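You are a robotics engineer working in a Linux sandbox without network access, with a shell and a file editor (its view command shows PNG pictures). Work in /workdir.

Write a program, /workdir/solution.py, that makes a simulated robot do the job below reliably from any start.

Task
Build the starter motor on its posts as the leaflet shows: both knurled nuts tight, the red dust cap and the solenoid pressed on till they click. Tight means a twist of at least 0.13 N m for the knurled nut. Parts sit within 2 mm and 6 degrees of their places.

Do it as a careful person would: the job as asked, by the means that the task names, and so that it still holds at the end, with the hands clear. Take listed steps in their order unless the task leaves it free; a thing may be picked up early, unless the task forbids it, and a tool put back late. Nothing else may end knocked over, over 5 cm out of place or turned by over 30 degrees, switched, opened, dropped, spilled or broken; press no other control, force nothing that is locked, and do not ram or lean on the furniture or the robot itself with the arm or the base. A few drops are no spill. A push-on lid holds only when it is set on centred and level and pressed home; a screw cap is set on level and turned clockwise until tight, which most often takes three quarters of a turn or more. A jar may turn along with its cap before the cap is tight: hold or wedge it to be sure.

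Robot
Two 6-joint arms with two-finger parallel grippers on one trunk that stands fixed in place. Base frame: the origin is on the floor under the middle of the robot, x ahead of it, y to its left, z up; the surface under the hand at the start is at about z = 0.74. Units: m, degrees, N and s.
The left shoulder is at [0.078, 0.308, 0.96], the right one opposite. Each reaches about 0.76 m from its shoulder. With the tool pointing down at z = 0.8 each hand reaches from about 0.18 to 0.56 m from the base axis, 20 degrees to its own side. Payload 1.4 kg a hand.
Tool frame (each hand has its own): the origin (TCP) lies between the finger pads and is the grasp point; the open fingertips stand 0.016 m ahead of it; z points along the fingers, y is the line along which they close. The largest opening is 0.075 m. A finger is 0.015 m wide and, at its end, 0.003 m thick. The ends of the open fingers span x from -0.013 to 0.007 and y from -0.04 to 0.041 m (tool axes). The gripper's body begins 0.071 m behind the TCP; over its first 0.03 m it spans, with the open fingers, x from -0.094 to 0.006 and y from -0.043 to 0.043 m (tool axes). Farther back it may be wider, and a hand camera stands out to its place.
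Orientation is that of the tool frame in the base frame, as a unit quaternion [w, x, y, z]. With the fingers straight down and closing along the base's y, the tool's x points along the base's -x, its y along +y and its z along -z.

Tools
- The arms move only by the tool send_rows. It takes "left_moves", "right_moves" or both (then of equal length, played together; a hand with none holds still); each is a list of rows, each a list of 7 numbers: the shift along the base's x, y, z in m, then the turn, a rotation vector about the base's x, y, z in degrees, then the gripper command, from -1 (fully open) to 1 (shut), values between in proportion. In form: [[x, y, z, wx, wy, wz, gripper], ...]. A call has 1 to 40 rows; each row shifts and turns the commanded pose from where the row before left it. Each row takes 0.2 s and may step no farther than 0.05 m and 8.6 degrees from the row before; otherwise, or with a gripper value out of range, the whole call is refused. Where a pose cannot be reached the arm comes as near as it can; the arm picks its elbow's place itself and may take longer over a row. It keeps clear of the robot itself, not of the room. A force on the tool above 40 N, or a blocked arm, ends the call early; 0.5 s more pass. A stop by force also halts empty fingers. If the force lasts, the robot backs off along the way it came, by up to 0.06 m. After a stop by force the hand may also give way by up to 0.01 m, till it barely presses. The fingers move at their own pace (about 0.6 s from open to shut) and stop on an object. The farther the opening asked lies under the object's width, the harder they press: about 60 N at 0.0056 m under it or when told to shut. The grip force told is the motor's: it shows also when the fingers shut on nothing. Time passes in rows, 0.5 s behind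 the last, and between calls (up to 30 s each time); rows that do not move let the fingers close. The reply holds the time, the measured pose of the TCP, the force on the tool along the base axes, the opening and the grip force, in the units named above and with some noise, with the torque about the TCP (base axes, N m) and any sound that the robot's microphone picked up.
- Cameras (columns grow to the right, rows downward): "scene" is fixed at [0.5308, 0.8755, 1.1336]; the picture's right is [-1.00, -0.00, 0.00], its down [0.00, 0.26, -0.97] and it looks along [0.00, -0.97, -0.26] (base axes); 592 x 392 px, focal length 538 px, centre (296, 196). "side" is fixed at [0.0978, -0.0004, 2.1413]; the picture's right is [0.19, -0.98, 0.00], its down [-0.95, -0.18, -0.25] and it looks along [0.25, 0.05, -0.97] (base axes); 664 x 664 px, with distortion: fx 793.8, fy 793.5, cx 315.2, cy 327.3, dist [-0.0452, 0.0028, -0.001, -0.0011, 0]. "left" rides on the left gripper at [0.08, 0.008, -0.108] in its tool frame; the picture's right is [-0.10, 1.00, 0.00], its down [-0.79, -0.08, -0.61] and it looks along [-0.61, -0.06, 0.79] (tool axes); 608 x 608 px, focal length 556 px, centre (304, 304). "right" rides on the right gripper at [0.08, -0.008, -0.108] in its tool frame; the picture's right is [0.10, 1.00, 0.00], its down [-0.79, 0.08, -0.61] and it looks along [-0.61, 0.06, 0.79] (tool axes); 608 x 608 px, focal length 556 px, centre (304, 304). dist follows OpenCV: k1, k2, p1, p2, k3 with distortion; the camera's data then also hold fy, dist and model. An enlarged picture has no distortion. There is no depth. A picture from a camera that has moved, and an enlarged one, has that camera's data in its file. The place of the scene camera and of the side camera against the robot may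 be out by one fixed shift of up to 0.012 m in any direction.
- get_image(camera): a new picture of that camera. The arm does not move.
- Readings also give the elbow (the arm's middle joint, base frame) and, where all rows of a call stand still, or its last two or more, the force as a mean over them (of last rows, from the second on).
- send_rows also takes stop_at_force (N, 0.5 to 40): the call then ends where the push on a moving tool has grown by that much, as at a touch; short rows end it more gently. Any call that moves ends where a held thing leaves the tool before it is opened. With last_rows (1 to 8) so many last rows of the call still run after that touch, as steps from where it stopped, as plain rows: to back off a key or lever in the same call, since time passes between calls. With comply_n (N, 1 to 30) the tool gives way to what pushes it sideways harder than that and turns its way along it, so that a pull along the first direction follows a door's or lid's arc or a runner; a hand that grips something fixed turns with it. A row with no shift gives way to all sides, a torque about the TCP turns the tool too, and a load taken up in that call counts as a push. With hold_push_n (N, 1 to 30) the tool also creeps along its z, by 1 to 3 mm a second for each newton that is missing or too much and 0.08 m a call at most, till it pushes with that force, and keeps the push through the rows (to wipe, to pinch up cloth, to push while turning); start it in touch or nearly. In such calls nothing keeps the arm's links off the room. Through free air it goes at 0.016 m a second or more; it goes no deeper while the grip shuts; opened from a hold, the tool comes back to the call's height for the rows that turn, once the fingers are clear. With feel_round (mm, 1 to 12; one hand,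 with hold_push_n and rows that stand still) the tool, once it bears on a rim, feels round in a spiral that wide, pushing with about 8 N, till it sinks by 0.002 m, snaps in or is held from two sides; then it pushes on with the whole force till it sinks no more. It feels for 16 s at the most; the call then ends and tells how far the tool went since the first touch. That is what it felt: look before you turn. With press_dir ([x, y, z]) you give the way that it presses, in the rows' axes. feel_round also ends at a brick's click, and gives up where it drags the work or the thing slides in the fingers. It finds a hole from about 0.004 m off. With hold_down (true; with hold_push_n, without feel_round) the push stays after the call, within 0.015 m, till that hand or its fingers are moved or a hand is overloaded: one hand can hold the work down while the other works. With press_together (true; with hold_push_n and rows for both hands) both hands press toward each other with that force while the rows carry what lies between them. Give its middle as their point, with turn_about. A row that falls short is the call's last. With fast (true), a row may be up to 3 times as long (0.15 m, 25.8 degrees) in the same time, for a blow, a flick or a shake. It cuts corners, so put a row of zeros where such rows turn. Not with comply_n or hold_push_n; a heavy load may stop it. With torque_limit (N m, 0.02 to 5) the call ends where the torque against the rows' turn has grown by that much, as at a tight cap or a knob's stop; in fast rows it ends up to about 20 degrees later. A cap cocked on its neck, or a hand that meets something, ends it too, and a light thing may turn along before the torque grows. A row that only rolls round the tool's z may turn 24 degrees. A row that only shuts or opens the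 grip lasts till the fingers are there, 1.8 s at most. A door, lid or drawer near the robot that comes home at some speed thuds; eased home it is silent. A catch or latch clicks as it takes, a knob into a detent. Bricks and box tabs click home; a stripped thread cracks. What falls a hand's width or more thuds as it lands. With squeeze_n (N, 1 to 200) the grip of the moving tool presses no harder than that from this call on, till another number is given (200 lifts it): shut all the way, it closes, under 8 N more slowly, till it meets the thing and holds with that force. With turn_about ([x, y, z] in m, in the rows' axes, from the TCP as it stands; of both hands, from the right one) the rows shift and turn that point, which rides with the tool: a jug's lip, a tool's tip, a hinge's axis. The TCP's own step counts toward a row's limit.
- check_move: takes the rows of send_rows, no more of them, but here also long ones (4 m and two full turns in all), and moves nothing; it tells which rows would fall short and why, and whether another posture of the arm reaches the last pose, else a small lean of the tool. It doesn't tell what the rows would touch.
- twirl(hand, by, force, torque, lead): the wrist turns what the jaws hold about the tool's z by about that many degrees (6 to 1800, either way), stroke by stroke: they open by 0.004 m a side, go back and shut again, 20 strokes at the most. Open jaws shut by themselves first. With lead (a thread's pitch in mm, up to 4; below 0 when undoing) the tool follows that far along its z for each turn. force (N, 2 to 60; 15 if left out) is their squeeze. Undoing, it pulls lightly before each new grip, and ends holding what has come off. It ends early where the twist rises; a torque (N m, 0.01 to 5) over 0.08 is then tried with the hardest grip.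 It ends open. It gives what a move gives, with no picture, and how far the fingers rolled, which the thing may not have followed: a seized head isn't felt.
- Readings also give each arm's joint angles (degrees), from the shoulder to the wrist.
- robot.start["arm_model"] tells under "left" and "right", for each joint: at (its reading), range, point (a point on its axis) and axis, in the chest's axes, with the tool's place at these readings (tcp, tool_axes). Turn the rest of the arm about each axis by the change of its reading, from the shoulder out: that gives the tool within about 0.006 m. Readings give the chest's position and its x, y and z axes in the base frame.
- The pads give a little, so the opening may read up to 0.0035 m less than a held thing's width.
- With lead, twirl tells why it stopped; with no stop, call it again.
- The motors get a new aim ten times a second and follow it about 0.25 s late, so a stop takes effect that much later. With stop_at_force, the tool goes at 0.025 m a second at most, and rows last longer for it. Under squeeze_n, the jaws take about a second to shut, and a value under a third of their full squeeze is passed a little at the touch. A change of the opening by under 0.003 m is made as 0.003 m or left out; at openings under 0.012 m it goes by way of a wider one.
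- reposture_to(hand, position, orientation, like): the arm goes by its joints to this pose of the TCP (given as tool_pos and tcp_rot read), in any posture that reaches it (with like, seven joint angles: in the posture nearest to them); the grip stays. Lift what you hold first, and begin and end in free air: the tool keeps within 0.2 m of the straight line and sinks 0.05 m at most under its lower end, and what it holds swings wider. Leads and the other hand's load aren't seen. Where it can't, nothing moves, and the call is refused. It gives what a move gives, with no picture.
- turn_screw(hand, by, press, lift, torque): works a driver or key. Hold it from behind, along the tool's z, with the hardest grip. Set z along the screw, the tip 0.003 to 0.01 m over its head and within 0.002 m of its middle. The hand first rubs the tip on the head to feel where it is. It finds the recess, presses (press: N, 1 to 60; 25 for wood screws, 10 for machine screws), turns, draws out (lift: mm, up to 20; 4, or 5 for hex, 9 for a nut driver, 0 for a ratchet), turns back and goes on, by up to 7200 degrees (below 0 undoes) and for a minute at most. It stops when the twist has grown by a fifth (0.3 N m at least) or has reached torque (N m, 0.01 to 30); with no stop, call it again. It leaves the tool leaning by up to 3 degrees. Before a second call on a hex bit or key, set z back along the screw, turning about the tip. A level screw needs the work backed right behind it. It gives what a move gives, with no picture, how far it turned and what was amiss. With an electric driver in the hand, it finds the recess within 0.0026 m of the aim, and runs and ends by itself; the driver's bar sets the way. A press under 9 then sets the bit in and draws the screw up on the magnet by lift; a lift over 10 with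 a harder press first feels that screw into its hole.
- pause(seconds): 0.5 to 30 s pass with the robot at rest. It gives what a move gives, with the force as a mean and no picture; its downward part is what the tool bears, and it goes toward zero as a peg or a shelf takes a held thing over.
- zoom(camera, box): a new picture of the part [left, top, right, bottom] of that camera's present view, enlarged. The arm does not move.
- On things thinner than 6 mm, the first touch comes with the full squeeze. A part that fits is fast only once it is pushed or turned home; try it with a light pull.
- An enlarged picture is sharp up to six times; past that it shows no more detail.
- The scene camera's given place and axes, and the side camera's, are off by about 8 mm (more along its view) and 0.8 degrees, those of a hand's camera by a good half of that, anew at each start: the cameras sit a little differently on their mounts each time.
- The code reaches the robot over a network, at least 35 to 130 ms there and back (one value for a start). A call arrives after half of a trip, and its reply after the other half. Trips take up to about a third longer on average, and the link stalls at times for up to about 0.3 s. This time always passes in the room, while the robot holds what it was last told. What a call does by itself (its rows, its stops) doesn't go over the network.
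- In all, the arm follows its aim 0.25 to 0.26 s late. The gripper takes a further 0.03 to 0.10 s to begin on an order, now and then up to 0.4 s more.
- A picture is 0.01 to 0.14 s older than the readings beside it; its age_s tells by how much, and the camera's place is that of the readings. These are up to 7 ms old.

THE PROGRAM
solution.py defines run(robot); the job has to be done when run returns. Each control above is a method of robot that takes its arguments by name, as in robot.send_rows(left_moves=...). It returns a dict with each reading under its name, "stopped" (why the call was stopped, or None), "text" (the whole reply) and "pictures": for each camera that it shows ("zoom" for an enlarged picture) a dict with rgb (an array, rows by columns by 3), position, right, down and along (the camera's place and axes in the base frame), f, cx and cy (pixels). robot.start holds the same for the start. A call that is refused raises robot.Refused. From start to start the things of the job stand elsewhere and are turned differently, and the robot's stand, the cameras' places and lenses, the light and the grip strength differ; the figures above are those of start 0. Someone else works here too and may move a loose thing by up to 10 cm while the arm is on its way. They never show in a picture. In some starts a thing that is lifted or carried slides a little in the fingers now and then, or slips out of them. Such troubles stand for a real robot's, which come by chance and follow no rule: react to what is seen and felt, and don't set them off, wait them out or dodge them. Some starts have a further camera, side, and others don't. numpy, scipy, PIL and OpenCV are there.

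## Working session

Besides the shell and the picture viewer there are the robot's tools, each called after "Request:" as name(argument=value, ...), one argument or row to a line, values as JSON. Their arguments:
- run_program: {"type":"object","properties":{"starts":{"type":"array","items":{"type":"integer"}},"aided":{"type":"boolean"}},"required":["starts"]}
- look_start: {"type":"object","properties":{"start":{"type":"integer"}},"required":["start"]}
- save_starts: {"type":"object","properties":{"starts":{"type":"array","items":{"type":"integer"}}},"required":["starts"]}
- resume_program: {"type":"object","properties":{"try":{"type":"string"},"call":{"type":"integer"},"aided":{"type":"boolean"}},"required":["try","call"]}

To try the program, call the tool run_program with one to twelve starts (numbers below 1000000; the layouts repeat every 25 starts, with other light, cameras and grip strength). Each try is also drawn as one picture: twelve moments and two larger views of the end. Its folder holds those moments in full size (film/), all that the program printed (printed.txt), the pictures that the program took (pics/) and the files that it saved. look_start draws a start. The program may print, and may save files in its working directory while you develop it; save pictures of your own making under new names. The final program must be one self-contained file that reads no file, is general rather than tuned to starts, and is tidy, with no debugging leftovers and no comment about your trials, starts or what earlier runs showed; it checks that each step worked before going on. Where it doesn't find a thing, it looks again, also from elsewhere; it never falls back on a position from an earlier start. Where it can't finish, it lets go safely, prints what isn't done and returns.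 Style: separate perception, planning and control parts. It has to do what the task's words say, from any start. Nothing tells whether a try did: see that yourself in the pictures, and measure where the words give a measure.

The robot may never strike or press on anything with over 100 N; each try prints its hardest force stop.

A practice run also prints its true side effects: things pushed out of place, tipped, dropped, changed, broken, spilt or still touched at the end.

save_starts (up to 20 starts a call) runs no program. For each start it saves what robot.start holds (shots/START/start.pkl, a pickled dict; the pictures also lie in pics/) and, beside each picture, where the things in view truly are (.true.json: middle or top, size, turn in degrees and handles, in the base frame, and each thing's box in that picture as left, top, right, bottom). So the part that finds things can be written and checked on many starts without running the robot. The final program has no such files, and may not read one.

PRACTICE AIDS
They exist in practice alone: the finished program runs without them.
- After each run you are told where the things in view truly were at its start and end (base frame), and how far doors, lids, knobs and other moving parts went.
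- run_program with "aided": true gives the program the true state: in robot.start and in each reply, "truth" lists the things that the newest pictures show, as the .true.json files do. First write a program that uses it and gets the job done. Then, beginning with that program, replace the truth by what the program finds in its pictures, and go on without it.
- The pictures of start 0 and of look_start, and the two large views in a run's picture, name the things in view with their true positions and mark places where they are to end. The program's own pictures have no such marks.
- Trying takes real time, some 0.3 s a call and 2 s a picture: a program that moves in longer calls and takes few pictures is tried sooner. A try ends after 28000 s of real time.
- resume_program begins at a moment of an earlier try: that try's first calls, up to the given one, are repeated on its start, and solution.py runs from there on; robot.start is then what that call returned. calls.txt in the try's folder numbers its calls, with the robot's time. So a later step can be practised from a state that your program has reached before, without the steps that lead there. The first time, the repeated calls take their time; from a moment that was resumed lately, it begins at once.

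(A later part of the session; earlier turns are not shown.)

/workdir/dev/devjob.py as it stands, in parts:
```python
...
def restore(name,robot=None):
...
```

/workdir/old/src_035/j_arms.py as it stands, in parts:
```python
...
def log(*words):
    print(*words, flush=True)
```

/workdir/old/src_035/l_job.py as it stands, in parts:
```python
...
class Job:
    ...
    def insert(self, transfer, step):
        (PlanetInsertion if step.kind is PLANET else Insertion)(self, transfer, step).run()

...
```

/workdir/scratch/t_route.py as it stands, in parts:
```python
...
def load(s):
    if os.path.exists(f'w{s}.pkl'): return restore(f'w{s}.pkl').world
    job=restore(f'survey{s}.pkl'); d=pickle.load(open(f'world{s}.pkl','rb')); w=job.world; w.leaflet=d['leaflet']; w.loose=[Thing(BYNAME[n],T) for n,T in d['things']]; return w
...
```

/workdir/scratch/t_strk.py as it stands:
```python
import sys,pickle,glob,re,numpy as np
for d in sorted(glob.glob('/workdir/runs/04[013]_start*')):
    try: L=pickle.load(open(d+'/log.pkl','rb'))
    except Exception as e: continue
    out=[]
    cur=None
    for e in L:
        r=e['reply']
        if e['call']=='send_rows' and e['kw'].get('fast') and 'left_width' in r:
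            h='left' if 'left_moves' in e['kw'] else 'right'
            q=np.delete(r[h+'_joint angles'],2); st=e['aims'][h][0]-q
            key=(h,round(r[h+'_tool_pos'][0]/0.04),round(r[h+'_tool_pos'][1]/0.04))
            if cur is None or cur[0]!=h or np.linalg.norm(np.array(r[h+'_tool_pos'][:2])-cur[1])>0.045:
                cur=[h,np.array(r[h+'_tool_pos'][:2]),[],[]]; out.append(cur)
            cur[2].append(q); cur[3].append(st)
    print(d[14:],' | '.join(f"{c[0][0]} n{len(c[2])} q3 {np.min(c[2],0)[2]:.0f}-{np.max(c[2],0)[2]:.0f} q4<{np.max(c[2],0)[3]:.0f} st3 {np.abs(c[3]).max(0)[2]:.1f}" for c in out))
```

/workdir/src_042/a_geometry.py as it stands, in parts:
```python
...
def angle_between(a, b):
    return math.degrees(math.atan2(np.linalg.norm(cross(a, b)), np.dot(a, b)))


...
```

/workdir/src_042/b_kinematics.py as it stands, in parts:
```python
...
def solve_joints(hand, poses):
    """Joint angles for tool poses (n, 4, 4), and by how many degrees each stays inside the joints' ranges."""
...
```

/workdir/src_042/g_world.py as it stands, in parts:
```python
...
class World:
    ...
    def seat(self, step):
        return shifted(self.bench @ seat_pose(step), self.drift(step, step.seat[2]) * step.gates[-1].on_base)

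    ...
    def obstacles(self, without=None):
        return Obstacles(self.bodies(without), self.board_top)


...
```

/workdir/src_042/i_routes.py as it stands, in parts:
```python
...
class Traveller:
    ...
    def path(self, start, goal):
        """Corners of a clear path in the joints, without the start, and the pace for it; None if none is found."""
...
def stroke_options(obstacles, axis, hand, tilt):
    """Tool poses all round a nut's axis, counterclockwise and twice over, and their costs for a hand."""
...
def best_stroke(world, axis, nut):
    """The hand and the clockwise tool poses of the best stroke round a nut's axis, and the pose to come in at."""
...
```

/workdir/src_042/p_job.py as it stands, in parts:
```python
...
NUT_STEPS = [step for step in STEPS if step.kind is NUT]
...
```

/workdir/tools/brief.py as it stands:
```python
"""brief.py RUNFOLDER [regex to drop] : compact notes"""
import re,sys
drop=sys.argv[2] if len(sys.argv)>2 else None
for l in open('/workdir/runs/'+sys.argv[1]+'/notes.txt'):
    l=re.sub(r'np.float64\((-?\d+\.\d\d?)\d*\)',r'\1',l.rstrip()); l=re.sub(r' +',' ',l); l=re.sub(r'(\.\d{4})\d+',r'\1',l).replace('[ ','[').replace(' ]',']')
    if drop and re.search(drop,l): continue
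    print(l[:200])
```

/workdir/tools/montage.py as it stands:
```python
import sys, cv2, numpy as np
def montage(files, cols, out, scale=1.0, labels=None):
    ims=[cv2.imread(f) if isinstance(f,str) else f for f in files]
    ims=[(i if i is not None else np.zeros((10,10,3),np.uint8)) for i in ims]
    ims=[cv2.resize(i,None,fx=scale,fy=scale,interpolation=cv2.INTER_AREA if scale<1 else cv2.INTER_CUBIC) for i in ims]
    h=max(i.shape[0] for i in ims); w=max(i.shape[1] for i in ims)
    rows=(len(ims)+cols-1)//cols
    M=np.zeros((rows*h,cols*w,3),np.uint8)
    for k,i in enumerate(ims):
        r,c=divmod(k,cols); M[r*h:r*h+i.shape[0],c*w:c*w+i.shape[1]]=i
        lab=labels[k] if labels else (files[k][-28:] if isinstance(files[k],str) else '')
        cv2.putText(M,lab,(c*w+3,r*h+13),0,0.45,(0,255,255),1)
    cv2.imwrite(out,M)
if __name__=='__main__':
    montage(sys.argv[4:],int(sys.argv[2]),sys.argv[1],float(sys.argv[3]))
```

```bash
cd /workdir; ls runs/043_start30 | head -50; python3 - <<'E'
import pickle
L=pickle.load(open('/workdir/runs/043_start30/log.pkl','rb'))
print(L[713]['kw'].keys(), L[713]['call'])
E
sed -n 1,200p dev/devjob.py
```

```text
calls.txt
crash.pkl
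end.pkl
film
film.png
find061.pkl
log.pkl
n
notes.txt
nuts.pkl
pics
printed.txt
s0.pkl
s1.pkl
s10.pkl
s11.pkl
s12.pkl
s13.pkl
s14.pkl
s2.pkl
s3.pkl
s4.pkl
s5.pkl
s6.pkl
s7.pkl
s8.pkl
s9.pkl
solution.py
"""The job with notes and overlay pictures, for practice runs."""
import sys,os,time,pickle,traceback
for p in ('src','dev','tools'): sys.path.insert(0,'/workdir/'+p)
from p_job import *
import devnote
from montage import montage
np.set_printoptions(precision=2,suppress=True,linewidth=200)
LOG=open('notes.txt','w')
def devlog(*w): print(*w,file=LOG,flush=True)
def draw(v,items,occ):
    im=(255*(v.rgb[:,:,::-1]/255.)**.75).astype(np.uint8).copy()
    for (sh,T),col in zip(items,((0,255,0),(255,0,255),(0,255,255))):
        P=seen_edges(sh,T,v,occ+[b for b in items if b[0] is not sh],most=1500)[0]
        for u in v.project(apply(T,P)): cv2.circle(im,(int((u[0]-.5)*16),int((u[1]-.5)*16)),10,col,-1,cv2.LINE_AA,4)
    return im
class DevJob(Job):
    count=0
    def __init__(self,robot):
        super().__init__(robot); devnote.HOOK[0]=self.note
    def note(self,tag,views=(),shapes=(),**kw):
        self.count+=1; out=[]
        for k,x in kw.items():
            if k=='fit': out.append('score %s n %s'%(x.scores,x.counts.astype(int)))
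            elif k in('moved','miss','sd'): out.append('%s %s'%(k,np.r_[x[:3]/MM,np.degrees(x[3:])]))
            else: out.append('%s %s'%(k,x))
        devlog('%3d %.1f'%(self.count,self.rig.reply['t']),tag,*out)
        if views:
            os.makedirs('n',exist_ok=True)
            ims=[draw(v,[(sh,Ts[i]) for sh,Ts in shapes],[]) for i,v in enumerate(views)]
            cv2.imwrite('n/%03d_%s.jpg'%(self.count,tag.replace(' ','_')),np.hstack(ims),[1,88])
            dump(self,'n/%03d.pkl'%self.count,views=list(views),shapes=[Ts for _,Ts in shapes])
BYNAME={k.name:k for k in KINDS}; BYNAME['starter armature']=ARMATURE
import copyreg
def kind_named(n): return BYNAME[n]
copyreg.pickle(Kind,lambda k:(kind_named,(k.name,)))
def unpack_view(d,jpg):
    v=View.__new__(View); v.__dict__=d; v.rgb=cv2.imdecode(jpg,1); v.paint_maps={}; v.hands=[]; v.__dict__.setdefault('balance',None); return v
copyreg.pickle(View,lambda v:(unpack_view,({k:x for k,x in v.__dict__.items() if k not in('rgb','store','paint_maps','hands')},cv2.imencode('.jpg',np.ascontiguousarray(v.rgb),[1,96,cv2.IMWRITE_JPEG_SAMPLING_FACTOR,cv2.IMWRITE_JPEG_SAMPLING_FACTOR_444])[1])))
def dump(job,name,**more):
    w=job.world; sh=w._shape; w._shape=(-1,None)
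    pickle.dump(dict(world=w,arms=job.rig.arms,cal=job.calibration.__dict__,lenses={h:View(np.zeros((8,8,3),np.uint8),v.f,v.centre,v.camera) for h,v in job.sight.lenses.items()},reply={k:v for k,v in job.rig.reply.items() if k!='pictures'},count=job.count,
        balances=job.sight.balances,table=job.scout.table,last_seen=job.last_seen,nuts_tight=job.nuts_tight,**more),open(name,'wb')); w._shape=sh
def restore(name,robot=None):
    d=pickle.load(open(name,'rb')); job=DevJob.__new__(DevJob); job.robot=robot; job.count=d['count']
    for v in d['lenses'].values(): v.rgb=np.zeros((608,608,3),np.uint8); v.size=np.array([608,608])
    job.calibration=Calibration.__new__(Calibration); job.calibration.__dict__=d['cal']; job.calibration.adopt(job.calibration.state)
    job.rig=Rig.__new__(Rig); job.rig.__dict__.update(robot=robot,calibration=job.calibration,reply=d['reply'],arms=d['arms'],heard='')
    job.world=d['world']; job.sight=Sight.__new__(Sight); job.sight.__dict__.update(robot=robot,rig=job.rig,calibration=job.calibration,lenses=d['lenses'],world=job.world,balances=d.get('balances',{}))
    job.mover=Mover(job.rig,job.calibration,job.world); devnote.HOOK[0]=job.note; job.scout=Scout(job); job.scout.table=d.get('table'); job.last_seen=d.get('last_seen',{}); job.nuts_tight=d.get('nuts_tight',False)
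    for k,x in World(np.eye(4)).__dict__.items(): job.world.__dict__.setdefault(k,x)
    for v in d.get('views',()): v.hands=job.sight.hands(v.posture.hand)
    job.saved=d; job.seat_sights=itertools.cycle(globals().get("SEAT_SIGHTS",())); return job
class Counting:
    """wraps the robot, counts calls"""
    def __init__(s,robot,n=0): s._r=robot; s.start=robot.start; s.Refused=robot.Refused; s.n=n; s.real=0; s.log=[]; s.job=None
    def __getattr__(s,k):
        f=getattr(s._r,k)
        def g(**kw):
            t=time.time(); r=f(**kw); s.n+=1; s.real+=time.time()-t; s.last=r
            s.log.append(dict(n=s.n,real=time.time()-t,call=k,kw=kw,reply={a:b for a,b in r.items() if a not in('pictures','truth')},postures=s.job and {h:a.posture for h,a in s.job.rig.arms.items()},aims=s.job and {h:(a.aim.copy(),a.way.copy()) for h,a in s.job.rig.arms.items()}))
            return r
        return g
def drive(robot,state=None,last=18,patch=None):
    """state: None (from the start) or a pkl to restore"""
    import resource
    t0=time.time(); robot=Counting(robot)
    if state:
        job=restore(state,robot); robot.n=job.saved['call']; job.rig.take_reply(robot.start)
        for h in HANDS: job.rig.resync(h)
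    else: job=DevJob(robot)
    robot.job=job
    def stamp(tag):
        dump(job,f'{tag}.pkl',call=robot.n); devlog('STEP',tag,'call',robot.n,'t %.0f real %.0f in calls %.0f cpu %.0f MB %d'%(job.rig.reply['t'],time.time()-t0,robot.real,time.process_time(),resource.getrusage(0).ru_maxrss//1000))
    class Enough(Exception): pass
    def build(step):
        i=len(job.world.built); stamp(f's{i}')
        if i>=last: raise Enough
        Job.build(job,step)
    def tighten(): stamp('nuts'); Job.tighten(job)
    def find(kinds,area):
        V=job.scout.views; before=list(job.world.loose); ok=Scout.find(job.scout,kinds,area); loose=job.world.loose; job.world.loose=before
        dump(job,'find%03d.pkl'%job.count,views=V,kinds=kinds,area=area); job.world.loose=loose
        devlog('FOUND',', '.join('%s %.2f %s t%.0f'%(t.kind.name,t.score,(t.middle/MM).round().astype(int),angle_between(t.T[:3,2],EZ)) for t in loose if t not in before)); return ok
    job.build,job.tighten,job.scout.find=build,tighten,find
    try:
        if patch: patch(job)
        try:
            if not state: job.prepare()
            job.assemble(); devlog('DONE')
        except Stuck as trouble: devlog('GAVE UP',trouble,job.left_to_do()[:1]); dump(job,'crash.pkl',call=robot.n)
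        job.stand_clear()
    except Enough: pass
    except Exception:
        devlog('CRASH',traceback.format_exc()); dump(job,'crash.pkl',call=robot.n)
    stamp('end'); pickle.dump(robot.log,open('log.pkl','wb'))
import glob,json
def views_of_run(run,cal):
    """all hand-camera pictures of a run (not resumed) with poses by a calibration"""
    d='/workdir/runs/'+run; L=pickle.load(open(d+'/log.pkl','rb')); files=[f for f in sorted(glob.glob(d+'/pics/*.png')) if '/000_' not in f]; out=[]; last=None
    for e in L:
        if e['call'] in('get_image','zoom'):
            f=files.pop(0); j=json.load(open(f[:-4]+'.json')); h=e['kw']['camera']
            if h not in HANDS: continue
            p=e.get('postures',{}).get(h) or Posture(h,joint_reading(last,h),0)
            v=View(cv2.imread(f)[:,:,::-1].copy(),j['f'],(j['cx'],j['cy']),cal.camera(p)); v.posture=p; v.width=last[h+'_width']; v.file=f; out.append(v)
        elif 'left_width' in e['reply']: last=e['reply']
    return outTraceback (most recent call last):
  File "<stdin>", line 2, in <module>
ModuleNotFoundError: No module named 'f_calibration'
```

```bash
cd /workdir; sed -i "1a sys.path.insert(0,'/workdir/src')" scratch/t_strk.py; python3 scratch/t_strk.py
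```

```text
040_start11 r n32 q3 40-63 q4<86 st3 3.1 | r n60 q3 50-78 q4<84 st3 1.9 | r n24 q3 43-64 q4<84 st3 2.3
040_start12 
040_start13 
040_start16 
040_start17 
040_start18 
040_start19 
040_start20 l n22 q3 63-65 q4<82 st3 2.1 | l n40 q3 73-92 q4<74 st3 1.9 | l n12 q3 65-66 q4<81 st3 1.4
040_start21 r n20 q3 64-67 q4<80 st3 1.4 | r n42 q3 74-94 q4<71 st3 1.5 | r n25 q3 66-68 q4<78 st3 1.8
040_start22 
040_start23 l n20 q3 83-87 q4<71 st3 1.7 | l n41 q3 87-103 q4<69 st3 1.6 | l n24 q3 66-87 q4<76 st3 1.8
040_start8 l n28 q3 41-62 q4<86 st3 2.0 | l n47 q3 56-81 q4<80 st3 1.8 | l n21 q3 44-68 q4<84 st3 2.5
041_start112 l n27 q3 44-62 q4<84 st3 1.7 | l n41 q3 56-81 q4<81 st3 1.9 | l n20 q3 46-68 q4<83 st3 1.8
041_start31 l n22 q3 55-58 q4<85 st3 2.6 | l n33 q3 70-90 q4<75 st3 1.9 | l n23 q3 57-59 q4<83 st3 2.7
041_start33 l n28 q3 43-61 q4<84 st3 1.4 | l n41 q3 55-80 q4<80 st3 1.1 | l n24 q3 46-68 q4<81 st3 1.6
041_start36 
041_start38 l n20 q3 55-60 q4<85 st3 1.9 | l n44 q3 71-91 q4<74 st3 2.0 | l n29 q3 57-60 q4<83 st3 2.8
041_start39 
041_start41 l n22 q3 62-84 q4<77 st3 0.9 | l n34 q3 86-103 q4<68 st3 1.1 | l n14 q3 62-84 q4<77 st3 1.2
041_start42 
041_start43 
041_start44 l n23 q3 48-52 q4<82 st3 3.0 | l n43 q3 62-84 q4<74 st3 3.0 | l n21 q3 50-53 q4<81 st3 2.8
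041_start47 
041_start48 l n22 q3 70-87 q4<75 st3 1.0 | l n34 q3 87-104 q4<69 st3 1.4 | l n13 q3 66-87 q4<76 st3 1.6
043_start25 l n33 q3 31-45 q4<75 st3 4.1 | l n50 q3 40-65 q4<86 st3 2.5 | l n28 q3 32-80 q4<74 st3 1.8
043_start26 l n32 q3 39-78 q4<81 st3 5.7 | l n45 q3 59-63 q4<84 st3 2.7 | l n20 q3 41-78 q4<79 st3 3.2
043_start27 l n29 q3 36-57 q4<89 st3 2.0 | l n40 q3 48-76 q4<87 st3 1.4 | l n22 q3 40-62 q4<85 st3 2.3
043_start28 l n19 q3 60-63 q4<86 st3 1.0 | l n42 q3 75-94 q4<75 st3 0.7 | l n15 q3 62-64 q4<84 st3 0.6
043_start29 l n26 q3 49-70 q4<80 st3 1.9 | l n46 q3 60-84 q4<75 st3 2.2 | l n33 q3 49-73 q4<79 st3 2.8
043_start30 l n20 q3 24-33 q4<89 st3 6.8
043_start32 l n28 q3 48-73 q4<85 st3 0.8 | l n30 q3 58-82 q4<79 st3 1.0 | l n12 q3 50-73 q4<83 st3 1.3
043_start34 l n27 q3 46-62 q4<82 st3 2.4 | l n49 q3 56-81 q4<80 st3 1.3 | l n21 q3 49-69 q4<80 st3 1.4
043_start35 l n34 q3 23-56 q4<85 st3 6.8 | l n48 q3 55-60 q4<85 st3 1.2 | l n22 q3 34-71 q4<81 st3 2.8
043_start40 l n29 q3 39-62 q4<82 st3 2.8 | l n45 q3 66-69 q4<82 st3 1.6 | l n29 q3 42-80 q4<80 st3 2.8
043_start45 
043_start46 r n20 q3 64-67 q4<81 st3 1.3 | r n42 q3 74-93 q4<72 st3 1.4 | r n25 q3 66-67 q4<78 st3 1.4
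```

```bash
cd /workdir; cat > scratch/t_strk2.py <<'E'
import sys,glob; sys.path.insert(0,'/workdir/dev')
import os; os.chdir('/workdir/scratch')
from devjob import *
seen=set()
for f in sorted(glob.glob('/workdir/runs/04[013]_start*/nuts.pkl'))[::-1]:
    s=int(f.split('start')[1].split('/')[0])
    if s%25 in seen: continue
    seen.add(s%25)
    job=restore(f); w=job.world; txt=[]
    for step,nut in zip(NUT_STEPS,[t for t in w.built if t.kind is NUT]):
        axis=np.r_[w.seat(step)[:2,3],w.board_top]; obstacles=w.obstacles(without=nut)
        hand,tools,entry=best_stroke(w,axis,nut); q=solve_joints(hand,tools)[0]
        t='(%d,%d) now %s t%.0f %d° q3>%.0f;'%(*axis[:2]/MM,hand[0],180-angle_between(tools[0,:3,2],EZ),len(tools)*5,q[:,2].min())
        for hand,tilt in itertools.product(HANDS,(0,10,20,30,40,50)):
            tools,costs=stroke_options(obstacles,axis,hand,tilt); q=solve_joints(hand,tools)[0]
            ok=np.isfinite(costs)&(q[:,2]>43)
            n=max(np.r_[ok[i:i+45],False].argmin() for i in range(72))
            if n*5>=60 and '--all' in sys.argv or n*5>=60 and solve_joints(*best_stroke(w,axis,nut)[:2])[0][:,2].min()<43: t+=' %s%d:%d'%(hand[0],tilt,n*5)
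        txt.append(t)
    print(s,' || '.join(txt),flush=True)
E
time python3 scratch/t_strk2.py
```

```text
46 (408,-44) now r t10 225° q3>66; || (332,-44) now r t0 225° q3>74;
40 (519,107) now l t30 150° q3>43; || (443,107) now l t10 225° q3>68;
35 (506,55) now l t30 140° q3>35; l20:65 l30:125 l40:140 l50:150 r40:90 r50:115 || (430,55) now l t10 220° q3>59;
34 (458,51) now l t20 160° q3>49; || (382,52) now l t0 225° q3>58;
32 (420,5) now l t20 175° q3>51; || (344,5) now l t0 225° q3>59;
30 (472,1) now l t30 145° q3>35; l20:80 l30:130 l40:145 l50:150 r30:120 r40:135 r50:145 || (396,2) now l t10 215° q3>58;
29 (451,55) now l t20 170° q3>52; || (375,55) now l t0 225° q3>62;
28 (468,151) now l t10 225° q3>63; || (392,152) now l t0 225° q3>77;
27 (470,50) now l t20 150° q3>41; l20:145 l30:155 l40:160 l50:160 r30:85 r40:115 r50:130 || (394,50) now l t0 225° q3>50;
26 (457,4) now l t30 150° q3>41; l20:115 l30:145 l40:155 l50:155 r20:110 r30:140 r40:150 r50:150 || (381,4) now l t10 225° q3>63;
25 (516,10) now l t40 125° q3>37; l30:90 l40:120 l50:130 r40:105 r50:125 || (440,9) now l t20 160° q3>45;
48 (358,57) now l t0 225° q3>66; || (282,57) now l t0 225° q3>87;
44 (454,55) now l t10 185° q3>52; || (378,55) now l t0 225° q3>64;
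41 (414,106) now l t0 225° q3>61; || (338,106) now l t0 225° q3>86;
38 (462,106) now l t10 220° q3>59; || (386,106) now l t0 225° q3>71;
33 (459,51) now l t20 160° q3>47; || (383,51) now l t0 225° q3>56;
31 (468,108) now l t10 215° q3>58; || (392,108) now l t0 225° q3>71;
112 (463,56) now l t20 165° q3>48; || (387,56) now l t0 225° q3>58;
20 (403,49) now l t10 225° q3>65; || (327,50) now l t0 225° q3>74;
11 (468,-44) now r t20 150° q3>43; || (392,-45) now r t0 225° q3>51;
real	1m4.547s
user	0m50.478s
sys	0m14.210s
```

```bash
cd /workdir; python3 tools/brief.py 043_start45 | awk '$1>=338 || /FOUND/' | tail -40| cut -c1-200; cat src/h_grasps.py
```

```text
400 1206.5 found missing ['knurled nut'] doubtful []
FOUND
401 1206.5 TROUBLE trouble the knurled nut can't be found
402 1220.0 candidate kind knurled nut merit 0.26 credit 0.56 at [259.78 -251.32 750.46] score [0.6 0.61 0.49] n [101 130 124]
403 1220.0 candidate kind knurled nut merit 0.13 credit 0.36 at [260.29 -255.27 750.4] score [0.45 0.54 0.34] n [198 219 53]
404 1220.0 candidate kind knurled nut merit 0.07 credit 0.34 at [260.42 -255.57 750.39] score [0.45 0.54 0.34] n [211 225 55]
405 1220.0 found missing [] doubtful [('knurled nut', 0.56)]
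406 1227.8 candidate kind knurled nut merit 0.25 credit 0.54 at [259.87 -248.84 751.37] score [0.37 0.8 0.54] n [194 114 183]
407 1227.8 candidate kind knurled nut merit 0.14 credit 0.21 at [260.27 -257. 750.02] score [0.31 0.38 0.39] n [127 202 117]
408 1227.8 candidate kind knurled nut merit 0.13 credit 0.2 at [261.56 -241.95 762.43] score [0.48 0.35 0.37] n [119 160 206]
409 1227.8 found missing [] doubtful []
410 1227.8 found missing [] doubtful []
FOUND knurled nut 0.54 [260 -249 750] t90
411 1227.8 TROUBLE trouble the knurled nut can't be gripped where it seems to lie
412 1250.0 candidate kind knurled nut merit 0.3 credit 0.69 at [260.69 -247.43 749.66] score [0.69 0.69] n [161 121]
413 1250.0 candidate kind knurled nut merit 0.11 credit 0.21 at [258.65 -258.24 750.17] score [0.46 0.29] n [121 162]
414 1250.0 candidate kind knurled nut merit 0.1 credit 0.4 at [260.82 -254.25 749.55] score [0.46 0.43] n [123 160]
415 1250.0 found missing [] doubtful []
416 1250.0 found missing [] doubtful []
417 1250.0 found missing [] doubtful []
FOUND knurled nut 0.69 [261 -247 750] t90
418 1250.0 TROUBLE trouble the knurled nut can't be gripped where it seems to lie
419 1269.7 candidate kind knurled nut merit 0.25 credit 0.64 at [260.97 -247.41 749.79] score [0.75 0.57 0.63] n [88 161 156]
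420 1269.7 candidate kind knurled nut merit 0.15 credit 0.37 at [259.93 -254.98 750.73] score [0.49 0.3 0.54] n [195 80 217]
421 1269.7 candidate kind knurled nut merit 0.1 credit 0.16 at [259.84 -242.84 759.97] score [0.37 0.38 0.31] n [162 215 228]
422 1269.7 found missing [] doubtful []
423 1269.7 found missing [] doubtful []
424 1269.7 found missing [] doubtful []
FOUND knurled nut 0.64 [261 -247 750] t90
425 1269.7 TROUBLE trouble the knurled nut can't be gripped where it seems to lie
426 1290.3 candidate kind knurled nut merit 0.33 credit 0.71 at [261.55 -248.03 749.99] score [0.73 0.7] n [92 127]
427 1290.3 candidate kind knurled nut merit 0.11 credit 0.41 at [259.33 -257.01 750.14] score [0.46 0.71] n [160 35]
428 1290.3 candidate kind knurled nut merit 0.1 credit 0.46 at [262.82 -254.83 750.37] score [0.5] n [122]
429 1290.3 found missing [] doubtful []
430 1290.3 found missing [] doubtful []
431 1290.3 found missing [] doubtful []
FOUND knurled nut 0.71 [262 -248 750] t90
432 1290.3 TROUBLE trouble the knurled nut can't be gripped where it seems to lie
GAVE UP the knurled nut could not be put in its place ['fit the knurled nut']
STEP end call 794 t 1301 real 2431 in calls 1661 cpu 294 MB 330
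from g_world import *

SPIN_STEP = 15
TYPICAL_SQUEEZE_COST = 0.3
# A planet has to stand out so far under the fingertips to catch its pin before they meet the ring's rim.
PLANET_LEAD = 4.8 * MM


def leaning_tool(azimuth, tilt):
    """Tool axes with the fingers leaning from straight down toward a heading, closing level."""
    z = heading(azimuth) * math.sin(math.radians(tilt)) - EZ * math.cos(math.radians(tilt))
    y = heading(azimuth + 90)
    return np.column_stack([cross(y, z), y, z])


def spins(turns):
    poses = np.tile(np.eye(4), (len(turns), 1, 1))
    poses[:, :3, :3] = Rotation.from_euler("z", np.reshape(turns, (-1, 1)), degrees=True).as_matrix()
    return poses


def symmetries(kind):
    """The motions that leave a part looking the same."""
    turns = spins(np.arange(0, 360, kind.period or SPIN_STEP))
    return np.concatenate([turns, end_for_end(kind) @ turns]) if kind.flips else turns


def spun_toward(kind, T, other):
    """Of the poses in which a part looks as it does at T, the one that is turned most like another."""
    poses = T @ spins(np.arange(0, 360, kind.period or 2))
    return poses[np.einsum("nij,ij->n", poses[:, :3, :3], other[:3, :3]).argmax()]


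def end_for_end(kind):
    return pose(turn(EX, 180), EZ * kind.height)


# An aim of the tool at a hold is a row of: its turn about the part's axis, its tilt, a point of its pads (mm from their
# middle, and from their tips), and the height on the part (mm) that this point is put at.
def usual_aims(kind, hold):
    span = hold.z1 - hold.z0
    heights = np.arange(hold.z0 - 4, hold.z1 + 6, 1.5) if span < 15 else np.linspace(hold.z0 + 4, hold.z1 - 4, 6)
    turns = [a for a in hold.turns or range(0, 360, SPIN_STEP) if a < (kind.period or 1)]
    aims = list(itertools.product(turns, range(-130, 141, 10), [0], [5] + [13] * (span > 11), heights))
    if kind is NUT:
        aims += itertools.product([0], (-140, -130, -120, 120, 130, 140), [0], [2.5], heights)
    if kind is PLANET:
        aims += itertools.product([0], range(-45, -9, 5), [-4.8], [0], [hold.z1 - 2.3])
    return np.array(aims, float)


def random_aims(hold, seed, count=20000):
    rng = np.random.default_rng(seed)
    turns = rng.choice(hold.turns, count) if hold.turns else rng.uniform(0, 360, count)
    return np.c_[turns, rng.uniform((-180, -4, 0.3, hold.z0 - 2), (180, 4, 9, hold.z1 + 2), (count, 4))]


def aimed_tools(hold, aims):
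    """The poses of the tool, in the part's frame, for some aims at a hold."""
    turns, tilt, aside, depth, height = aims.T
    tools = np.tile(np.eye(4), (len(aims), 1, 1))
    tools[:, :3, :3] = Rotation.from_euler("y", 180 - tilt[:, None], degrees=True).as_matrix()
    tools[:, :3, 3] = (np.r_[hold.at, 0] + np.outer(height, EZ) - tools[:, :3, 0] * aside[:, None]
                       - tools[:, :3, 2] * (16 - depth[:, None])) * MM
    return spins(turns) @ tools


def pad_contact(hold, aims):
    """Length (mm) and middle height of the line along which the pads touch a hold, allowing for a small miss."""
    _, tilt, aside, depth, height = aims.T[..., None]
    heights, lengths = np.arange(hold.z0 + 0.25, hold.z1, 0.5), []
    sin, cos = np.sin(np.radians(tilt)), np.cos(np.radians(tilt))
    for miss in (-1.5, 1.5, 0):
        x, z = aside - miss * cos - (heights - height) * sin, 16 - depth + miss * sin - (heights - height) * cos
        front, back = (np.interp(z, FINGER_SECTIONS[::-1, 0], FINGER_SECTIONS[::-1, k]) for k in (1, 2))
        touching = (np.abs(z) < 16) & (x < front) & (x > np.maximum(back, -12))
        lengths.append(0.5 * touching.sum(1))
    return np.min(lengths, 0), touching @ heights / np.maximum(touching.sum(1), 1)


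# A way to hold a part: the tool's pose in the part's frame, its cost, the width and the height at which the pads bear,
# the tool's tilt, and whether only the corners of the fingers hold.
Grip = namedtuple("Grip", "tool cost width contact tilt shallow")


def least_contact(kind, hold):
    return min(1.2 if kind is PLANET else 3.5 if kind.grams > 12 else 2.5, hold.z1 - hold.z0 - 0.8)


def grips_at(kind, hold, aims, least):
    """The grips for those of some aims at a hold that give a least length (mm) of contact."""
    length, height = pad_contact(hold, aims)
    tools, width = aimed_tools(hold, aims), hold.width * MM
    part = Obstacles([(kind.shape, np.eye(4))])

    def clear(rows, *misses):
        for miss in misses:
            if rows.any():
                rows[rows] = part.clearance(raised(tools[rows], EZ * miss * MM), width + 2 * MM, width + 4 * MM, enough=MM) > 0.3 * MM
        return rows

    good = clear(length >= least, 0)
    forgiving = clear(good.copy(), -1.2, 1.2)
    _, tilt, _, depth, _ = aims.T
    cost = (1 + kind.grams / 140) * (2 / np.maximum(length, 1) - 0.08) + 0.15 * (depth < 10) + 0.5 * ~forgiving
    cost += 0.4 * bool(hold.at[1] and not hold.turns)
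    return [Grip(tools[k], cost[k], width, height[k] * MM, tilt[k], depth[k] == 0) for k in np.flatnonzero(good)]


class Grips:
    """Some grips on a kind of part, as arrays. Each makes a group with those that differ only by the part's symmetry."""

    def __init__(self, kind, grips, taken=False):
        motions, self.taken = symmetries(kind), taken
        self.listed, self.groups, self.group = grips, len(grips), np.repeat(np.arange(len(grips)), len(motions))
        tools, self.cost, self.width, self.contact, self.tilt, self.shallow = (np.array(column)[self.group] for column in zip(*grips))
        self.tools = np.tile(motions, (len(grips), 1, 1)) @ tools


@functools.lru_cache(2)
def grips_of(kind):
    return Grips(kind, [grip for hold in kind.holds for grip in grips_at(kind, hold, usual_aims(kind, hold), least_contact(kind, hold))])


class Load(Thing):
    """A part in a hand: its pose in the tool frame, and the grip that it was taken with."""

    def __init__(self, kind, T, grip):
        super().__init__(kind, T)
        self.grip, self.width = grip, grip.width

    def grips(self):
        """The grip as it is now."""
        return Grips(self.kind, [self.grip._replace(tool=inv(self.T), cost=0.0)], taken=True)


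def raised(tools, by):
    tools = np.array(tools)
    tools[..., :3, 3] += by
    return tools


def raised_along(tool, shifts):
    return raised(np.tile(tool, (len(shifts), 1, 1)), shifts)


def comes_from_above(tools):
    return (np.abs(tools[:, 2, 1]) < 0.55) & (tools[:, 2, 2] < 0.2)


def reach_cost(hand, tools):
    """How awkward tool poses are for an arm; infinite where it can't take them."""
    q, margin = solve_joints(hand, tools)
    cost = 2.0 / np.maximum(margin, 1) + 0.3 * (np.abs(q[:, 4] - 90) / 60) ** 2 + 0.1 * (q[:, 5] / 100) ** 2
    cost += (np.maximum(55 - q[:, 2], 0) / 16) ** 2
    room = trunk_gap(hand, tools)
    return np.where((margin > 4.5) & (room > 3 * MM), cost + 0.5 * (room < 18 * MM), np.inf)


# How the hand comes to a part or leaves it: the grip used, how far above the pose the part is let go, the opening,
# the straight way of the open hand into free air, and that of the hand with the part once it has lifted it free.
Access = namedtuple("Access", "cost index lift opening way carry")


def headroom(others, shape, T):
    """How far a part has to rise from a pose to come free of any holder that it is in, and of all else close round it."""
    points = others.points.reshape(-1, 3)
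    level = points * [1, 1, 0] + EZ * apply(T, shape.middle)[2]
    around = shape.hull_distance(apply(inv(T), level)) < 3 * MM
    return max(points[around, 2].max(initial=0) - apply(T, shape.skin)[:, 2].min() + 5 * MM, 10 * MM)


class Setting:
    """A part, and all that is in the way of a hand that moves it."""

    def __init__(self, world, thing):
        self.world, self.thing, self.others = world, thing, world.obstacles(without=thing)


class Site:
    """A pose of a part, and what each grip costs there. The costs are guesses until they have been checked.

    At a tight site, as on the motor, the hand keeps only a little distance from other things."""

    def __init__(self, setting, T, step=None, grips=None, tight=False):
        self.setting, self.world, self.thing, self.others = setting, setting.world, setting.thing, setting.others
        self.T, self.up, self.step, self.grips = T, T[2, :3], step, grips or grips_of(self.thing.kind)
        self.headroom = (step.gates[0].height - step.seat[2] + 12) * MM if step else headroom(self.others, self.thing.kind.shape, T)
        self.lifts = np.unique(np.linspace(0, step.slide if step else 0, 8).round()) * MM
        if self.thing.kind is PLANET and step:
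            self.lifts = self.lifts[-1:]
        self.tight = tight or self.world.on_motor(apply(T, self.thing.kind.shape.middle))
        self.least, self.margins = (0.7 * MM, (2.0, 4.0)) if self.tight else (2.5 * MM, (5.0, 9.0))
        self.checked, self.costs = {}, {hand: self.guess(hand) for hand in HANDS}

    def tools(self, rows):
        return self.T @ self.grips.tools[rows]

    def guess(self, hand):
        tools, kind = self.T @ self.grips.tools, self.thing.kind
        cost = np.full(len(tools), np.inf)
        least, most = self.step.tilts if self.step else ANY_TILT
        rows = np.flatnonzero(comes_from_above(tools) & (self.grips.tilt >= least) & (self.grips.tilt <= most))
        if self.step and kind is PLANET:
            rows = rows[self.grips.shallow[rows]]
            rows = rows[transformed(self.grips.tools[rows], gripper_points(self.grips.width[rows]))[..., 2].min(1) > PLANET_LEAD]
        cost[rows] = reach_cost(hand, tools[rows]) * (1 + self.grips.shallow[rows])
        if self.step and kind is PLANET:
            cost += 0.06 * np.maximum(-15 - self.grips.tilt, 0)
        if not self.step and not self.grips.taken:
            rows = np.flatnonzero(np.isfinite(cost) & self.grips.shallow)
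            cost[rows[~self.can_touch_down(tools[rows])]] = np.inf
        rows = np.flatnonzero(np.isfinite(cost))
        cost[rows] += 0.5 * reach_cost(hand, raised(tools[rows], EZ * self.headroom))
        above_ground = ground_clearance(self.world, tools[rows], self.grips.width[rows] + 10 * MM)
        cost[rows] += np.where(above_ground > 1.4 * MM, 2 * MM / np.maximum(above_ground, MM) - 0.05, np.inf)
        for side, failed in self.world.failed_tools:
            alike = (np.einsum("nij,ij->n", tools[:, :3, :3], failed[:3, :3]) > 2.8) & (np.linalg.norm(tools[:, :3, 3] - failed[:3, 3], axis=1) < 0.025)
            cost += 0.7 * alike * (side == hand)
        lever = np.abs(self.grips.contact - kind.height / 2) * math.hypot(*self.T[:2, 2])
        return cost + 1.5 * np.abs(tools[:, 2, 1]) + lever * kind.grams * 0.12 + TYPICAL_SQUEEZE_COST

    def can_touch_down(self, tools):
        """Whether the fingertips can be set on the ground round a part that lies flat, with nothing else touching."""
        world, middle = self.world, apply(self.T, self.thing.kind.shape.middle)
        level = world.ground(middle)
        if abs(self.T[2, 2]) < 0.99 or middle[2] - level > 8 * MM or not len(tools):
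            return np.zeros(len(tools), bool)
        points = transformed(tools, gripper_points(np.full(len(tools), 30 * MM)))
        sink = points[..., 2].min(1) - level
        heights = points[..., 2] - sink[:, None]
        free = (heights > world.ground(points, 7 * MM) - 0.1 * MM) & ((heights > level + MM) | (world.ground(points, -3 * MM) >= level))
        return free.all(1) & (self.others.clearance(raised(tools, -np.outer(sink, EZ)), 16 * MM, 30 * MM, enough=3 * MM) > 2 * MM)

    def best_of_groups(self, hand):
        return self.costs[hand].reshape(self.grips.groups, -1).min(1)

    def check(self, hand, group):
        """The best access with a grip of a group, or None where checking it has made it dearer."""
        rows = np.flatnonzero((self.grips.group == group) & np.isfinite(self.costs[hand]))
        rows = rows[np.argsort(self.costs[hand][rows])]
        if (hand, rows[0]) in self.checked:
            return self.checked[hand, rows[0]]
        cramped = self.others.wrist_clearance(hand, self.tools(rows)) < 2 * MM
        if cramped.any():
            self.costs[hand][rows[cramped]] = np.inf
            return None
        rows = np.array([k for k in rows[:8] if (hand, k) not in self.checked])
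        widths = self.grips.width[rows]
        least, margins = self.least, self.margins
        best = {}
        for lift, margin in itertools.product(self.lifts[::-1], margins):
            live = np.array([(lift, margin) == (self.lifts[-1], margins[0]) or k in best for k in rows])
            openings = np.minimum(widths[live] + 2 * margin * MM, FULL_OPENING)
            room = self.others.clearance(raised(self.tools(rows[live]), EZ * lift), widths[live], openings, enough=8 * MM)
            for k, opening, space in zip(rows[live], openings, room):
                cost = least / max(space, 1e-4) * 1.5 + 1.2 * lift / max(self.lifts[-1], 15 * MM) + 0.1 * (margin == margins[0])
                if space > least and (k not in best or cost < best[k][0]):
                    best[k] = cost, lift, opening
        for k in rows:
            ways = self.ways_out(hand, k, *best[k][1:]) if k in best else None
            self.costs[hand][k] += np.inf if ways is None else best[k][0] - TYPICAL_SQUEEZE_COST
            self.checked[hand, k] = None if ways is None else Access(self.costs[hand][k], k, *best[k][1:], *ways)
        return None

    def ways_out(self, hand, index, lift, opening):
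        """The ways into free air of the open hand and of the hand with the part, or None."""
        tool, width, shape = self.tools(index), self.grips.width[index], self.thing.kind.shape
        way = way_out(hand, raised(tool, EZ * lift), opening, [self.others, Obstacles([(shape, self.T)])])
        rising = raised_along(tool, np.outer(np.linspace(lift, self.headroom, 6)[1:], EZ))
        if way is None or self.others.clearance(rising, width, width, enough=2 * MM).min() < 0.8 * MM:
            return None
        carry = way_out(hand, rising[-1], width, [self.others], (shape, inv(self.grips.tools[index])))
        return None if carry is None else (way, carry)


def way_out(hand, tool, opening, obstacles, load=None):
    """The shortest straight way that takes a hand into free air: up, back along its fingers, or aslant."""
    closing, back = tool[:3, 1], -tool[:3, 2]
    lengths = np.array([4, 10, 18, 28, 40, 55, 70, 85, 100, 120, 140, 160]) * MM
    aside = unit(cross(closing, EZ))
    for direction in [unit(EZ - closing[2] * closing), back, unit(back + EZ)] + [unit(EZ + k * aside) for k in (1, -1)]:
        tools = raised_along(tool, np.outer(lengths, direction))
        room = np.min([obstacles[0].wrist_clearance(hand, tools)] + [some.clearance(tools, opening, opening, load) for some in obstacles], 0)
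        good = np.minimum.accumulate(room) > (2.5 if load else 0.7) * MM
        good &= np.minimum.accumulate(solve_joints(hand, tools)[1]) > 3
        good &= (np.minimum.accumulate(room[::-1])[::-1] > 11 * MM) & (lengths > 25 * MM)
        if good.any():
            return direction * lengths[good.argmax()]
    return None


def spare_grips(site):
    """Grips for a loose part that is hard to get at: those of very many, drawn at random, that fit where it lies."""
    kind, fitting = site.thing.kind, []
    for hold, seed in itertools.product(kind.holds, range(8)):
        aims, least = random_aims(hold, seed), least_contact(kind, hold) * (0.6 if site.tight and kind.grams < 12 else 1)
        tools, opening = site.T @ aimed_tools(hold, aims), (hold.width + 2 * site.margins[0]) * MM
        rows = np.flatnonzero(comes_from_above(tools))
        rows = rows[np.isfinite(np.minimum(*(reach_cost(hand, tools[rows]) for hand in HANDS)))][:3000]
        rows = rows[pad_contact(hold, aims[rows])[0] >= least][:1500]
        rows = rows[ground_clearance(site.world, tools[rows], opening) > 1.4 * MM]
        if len(rows):
            rows = rows[site.others.clearance(tools[rows], hold.width * MM, opening, enough=3 * MM) > site.least]
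            fitting += grips_at(kind, hold, aims[rows[:25]], least) if len(rows) else []
    return fitting and Grips(kind, fitting)


class InHand:
    """The start of a route for a part that a hand holds already."""

    def __init__(self, world, hand, load):
        self.setting, self.hand, self.grips, self.up = Setting(world, load), hand, load.grips(), -load.T[2, :3]

    def best_of_groups(self, hand):
        return np.array([0.0 if hand == self.hand else np.inf])

    def check(self, hand, group):
        return True


Transfer = namedtuple("Transfer", "cost hand source target take give")


def transfer_costs(source, target):
    style = source.grips.cost.reshape(source.grips.groups, -1)[:, 0]
    return np.array([style + source.best_of_groups(hand) + target.best_of_groups(hand) for hand in HANDS])


def best_transfer(source, target, at_most=np.inf):
    """The cheapest way to carry a part from one site to another in one grip."""
    while True:
        costs = transfer_costs(source, target)
        side, group = np.unravel_index(costs.argmin(), costs.shape)
        if not costs[side, group] < at_most:
            return None
        give = target.check(HANDS[side], group)
        take = give and source.check(HANDS[side], group)
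        if take:
            return Transfer(costs[side, group], HANDS[side], source, target, take, give)
```

```bash
cd /workdir; python3 tools/brief.py 043_start45 | awk '$1>=336 && $1<=400' | grep -v candidate | cut -c1-200; ls runs/043_start45/n | tail -30; cat scratch/t_at.py
```

```text
336 1000.2 swing foot [0.15 0.07 161.27] strain [-0.14 0.29 0.18 -0.13 -0.02 0.19]
337 1001.2 swing foot [0.31 -0.06 161.29] strain [-0.15 0.42 0.15 -0.04 -0.03 0.19]
338 1002.2 swing foot [0.48 -0.1 161.02] strain [-0.11 0.32 0.44 -0.33 0.01 0.11]
339 1003.3 swing foot [0.48 -0.1 161.02] strain [-0.11 0.44 0.44 -0.33 0.01 0.11]
340 1004.7 press push 3 foot [0.02 -0.15 160.19] strain [-0.16 0.16 0.73 -0.74 0.11 0.11] F [-3.1, 0.4, 4.9] heard
341 1006.1 press push 6 foot [-0.48 0.23 159.54] strain [-0.12 0.15 0.64 -0.77 0.2 0.14] F [-1.6, 0.6, 8.9] heard
342 1007.6 press push 9 foot [-0.96 -0.25 158.69] strain [-0.16 -0.07 0.81 -0.96 0.34 0.13] F [-2.0, 2.3, 11.2] heard
343 1009.0 press push 12 foot [-2.02 0.25 157.15] strain [-0.25 -0.17 0.71 -1.08 0.41 0.12] F [-1.0, 1.5, 14.7] heard snap
344 1013.2 after score [0.86 0.81] n [219 227] moved [0.21 0.04 -0.07 0.07 -0.37 1.47] anchors [0.76 0.71] paint 0.86
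345 1013.2 == kind knurled nut hand left cost 1.6 tilt 50.0 lift 0.0 direct True
346 1021.5 locate score [0.85] n [121] moved [-0.62 -0.55 0.14 0.65 0.27 0.] paint 0.5
347 1025.3 at grip miss [0.2 -0.37 0.36 -0.22 0.13 0.29]
348 1027.5 shut width 0.0157 miss [0.05 0.44 -0.8 -0.07 0.08 0.23]
349 1031.8 TROUBLE trouble the knurled nut has left the hand
353 1047.8 found missing [] doubtful []
354 1047.8 found missing [] doubtful []
355 1047.8 found missing [] doubtful []
356 1047.8 == kind knurled nut hand right cost 1.6 tilt 50.0 lift 0.0 direct True
357 1057.1 locate score [0.85] n [122] moved [-2.37 0.51 0.32 -0.21 0.36 -0.06] paint 0.5
358 1061.3 at grip miss [-0.49 0.16 1.11 0.14 1.35 -0.02]
359 1063.5 shut width 0.0157 miss [-0.39 -0.91 0.46 0.04 1.4 -0.1]
360 1077.4 load score [0.66 0.86] n [106 48] anchors [0.75 0.76] moved [1.08 0.96 0.64 -0.78 0.17 0.2]
361 1077.4 miss miss [-0.98 -1.14 -9.86 0.31 0.36 -0.13] foot [1.08 1.36 182.86]
362 1083.5 load score [0.66 0.84] n [106 46] anchors [0.73 0.75] moved [0.21 0.22 -0.11 0.03 -0.06 0.01]
363 1083.5 miss miss [-1.13 -1.78 -0.27 0.38 0.01 0.15] foot [1.22 2. 173.27]
364 1087.0 load score [0.66 0.82] n [106 46] anchors [0.76 0.76] moved [-0.01 -0. -0.02 -0.03 0.05 -0.01]
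365 1087.0 miss miss [-0.05 -0.4 0.24 0.6 0.01 -0.04] foot [0.16 0.6 172.76]
366 1088.5 swing foot [-1.49 0.05 167.5] strain [-0.11 0.4 -0.4 0.99 -0.04 -0.07]
367 1089.6 swing foot [-0.68 -0.03 164.19] strain [-0.08 0.13 -0.39 1.21 -0.14 -0.07]
368 1091.8 after score [0.85 0.77] n [122 121] moved [-0.54 -0.11 0.26 0.03 0.41 -1.35] anchors [0.74 0.77] paint 0.79
369 1091.8 TROUBLE trouble the knurled nut can't be gripped where it seems to lie
373 1115.3 found missing [] doubtful []
374 1115.3 found missing [] doubtful []
375 1115.3 found missing [] doubtful []
376 1115.3 TROUBLE trouble the knurled nut can't be gripped where it seems to lie
380 1133.9 found missing [] doubtful [('knurled nut', 0.58)]
384 1141.9 found missing ['knurled nut'] doubtful []
388 1150.2 found missing ['knurled nut'] doubtful []
392 1183.4 found missing ['knurled nut'] doubtful []
396 1195.8 found missing ['knurled nut'] doubtful []
400 1206.5 found missing ['knurled nut'] doubtful []
309.pkl
309_after.jpg
311.pkl
311_locate.jpg
314.pkl
314_load.jpg
316.pkl
316_load.jpg
324.pkl
324_after.jpg
326.pkl
326_locate.jpg
329.pkl
329_load.jpg
331.pkl
331_load.jpg
344.pkl
344_after.jpg
346.pkl
346_locate.jpg
357.pkl
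357_locate.jpg
360.pkl
360_load.jpg
362.pkl
362_load.jpg
364.pkl
364_load.jpg
368.pkl
368_after.jpg
"""t_at.py RUN/findNNN.pkl x y z half"""
import sys; sys.path.insert(0,'/workdir/dev')
from devjob import *
ims=[]
for f in sys.argv[1].split(','):
  job=restore('/workdir/runs/'+f); V=job.saved['views']; p=np.array(list(map(float,sys.argv[2:5])))*MM
  for v in V:
    u=v.project(p)
    if v.shows(u,30):
        h=float(sys.argv[5])*MM/v.pixel_size(p); S=350; A=np.array([[S/2/h,0,S/2-u[0]*S/2/h],[0,S/2/h,S/2-u[1]*S/2/h]])
        ims.append(cv2.warpAffine(draw(v,[],[]),A,(S,S),flags=cv2.INTER_CUBIC))
ims=ims[:8]
while len(ims)%4: ims.append(np.zeros_like(ims[0]))
cv2.imwrite('o.jpg',np.vstack([np.hstack(ims[i:i+4]) for i in range(0,len(ims),4)]))
```

View /workdir/runs/043_start45/film.png

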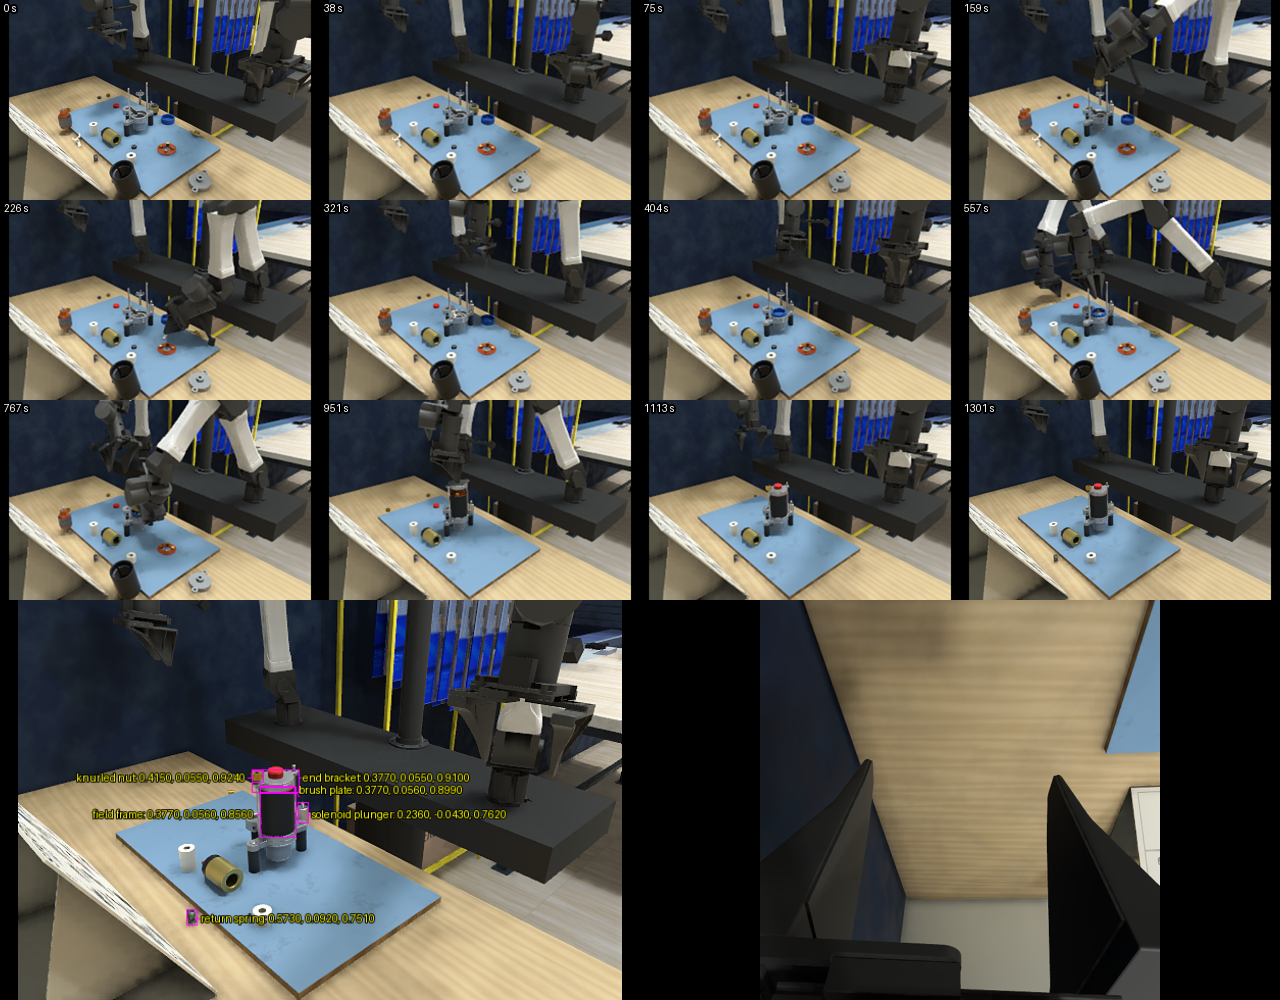

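```bash
cd /workdir/scratch; ls ../runs/043_start45/find*; python3 t_at.py 043_start45/find431.pkl,043_start45/find424.pkl,043_start45/find417.pkl 261 -248 750 45; grep -n "knurled" ../runs/043_start45/printed.txt | head; grep -n "NUT" ../src/d_parts.py; sed -n '/^NUT = /,/^$/p' ../src/d_parts.py | head -12
```

```text
../runs/043_start45/find058.pkl
../runs/043_start45/find100.pkl
../runs/043_start45/find121.pkl
../runs/043_start45/find355.pkl
../runs/043_start45/find375.pkl
../runs/043_start45/find388.pkl
../runs/043_start45/find400.pkl
../runs/043_start45/find410.pkl
../runs/043_start45/find417.pkl
../runs/043_start45/find424.pkl
../runs/043_start45/find431.pkl
121:NUT = Kind("knurled nut", [Tube(6.8, 0, 1.2, "gold", 3.3, (0, 0, 1.1)), Tube(8.85, 1.2, 12, "gold", 3.2, rough=0.25)],
132:KINDS = (PINION, FORK, RING, CARRIER, PLANET, COVER, ARMATURE, FRAME, BRUSH_PLATE, BRACKET, CAP, NUT, PLUNGER, SPRING,
155:         *[Step(NUT, (k * STUD, 0, 159, 0), [Gate(170, 0, 1.2)], 0) for k in (1, -1)],
NUT = Kind("knurled nut", [Tube(6.8, 0, 1.2, "gold", 3.3, (0, 0, 1.1)), Tube(8.85, 1.2, 12, "gold", 3.2, rough=0.25)],
           [Hold(18, 1, 12)], 15, squeeze=25)
PLUNGER = Kind("solenoid plunger", [Tube(11, 0, 34, "steel", bevels=(1, 1.3)), Tube(3.9, 34, 45, "steel", bevels=(0, 1.2))],
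               [Hold(22, 0, 33), Hold(8, 34, 44)], 60)
SPRING = Kind("return spring", [Tube(6.05, 0, 20.6, "dark", 5.05, rough=0.3)], [Hold(12.6, 0, 20.6)], 5, flips=True, squeeze=15)
SOLENOID = Kind("solenoid", [Tube(21, 0, 48, "brass", 11.35, (0.3, 0.3, 2)), Tube(20, 48, 62, "black", 0, (0, 2))]
                + [prism([heading(a)[:2] * 6.4 + (k * 10, 0) for a in range(0, 360, 60)], 62, 65.8, "copper") for k in (-1, 1)]
                + [Tube(3.4, 65.8, 72.6, "copper", at=(k * 10, 0)) for k in (-1, 1)], [Hold(42, 0, 48)], 300, period=180, squeeze=60)
HOLDERS = Shape([Tube(13.7, -0.8, top, "white", 5.5, (0, 0.5, 0, 0.8), at=at) for at, top in (((133.2, -80.3), 40.7), ((124.5, 120.1), 20.7))])
LEAFLET = Shape([Block(*([(x + dx, y, z) for x, y, z in ((0, -210, 2), (0, 210, 2), (149, 210, 259), (149, -210, 259))]
                         for dx in (4, 0)), "white")])
KINDS = (PINION, FORK, RING, CARRIER, PLANET, COVER, ARMATURE, FRAME, BRUSH_PLATE, BRACKET, CAP, NUT, PLUNGER, SPRING,
```

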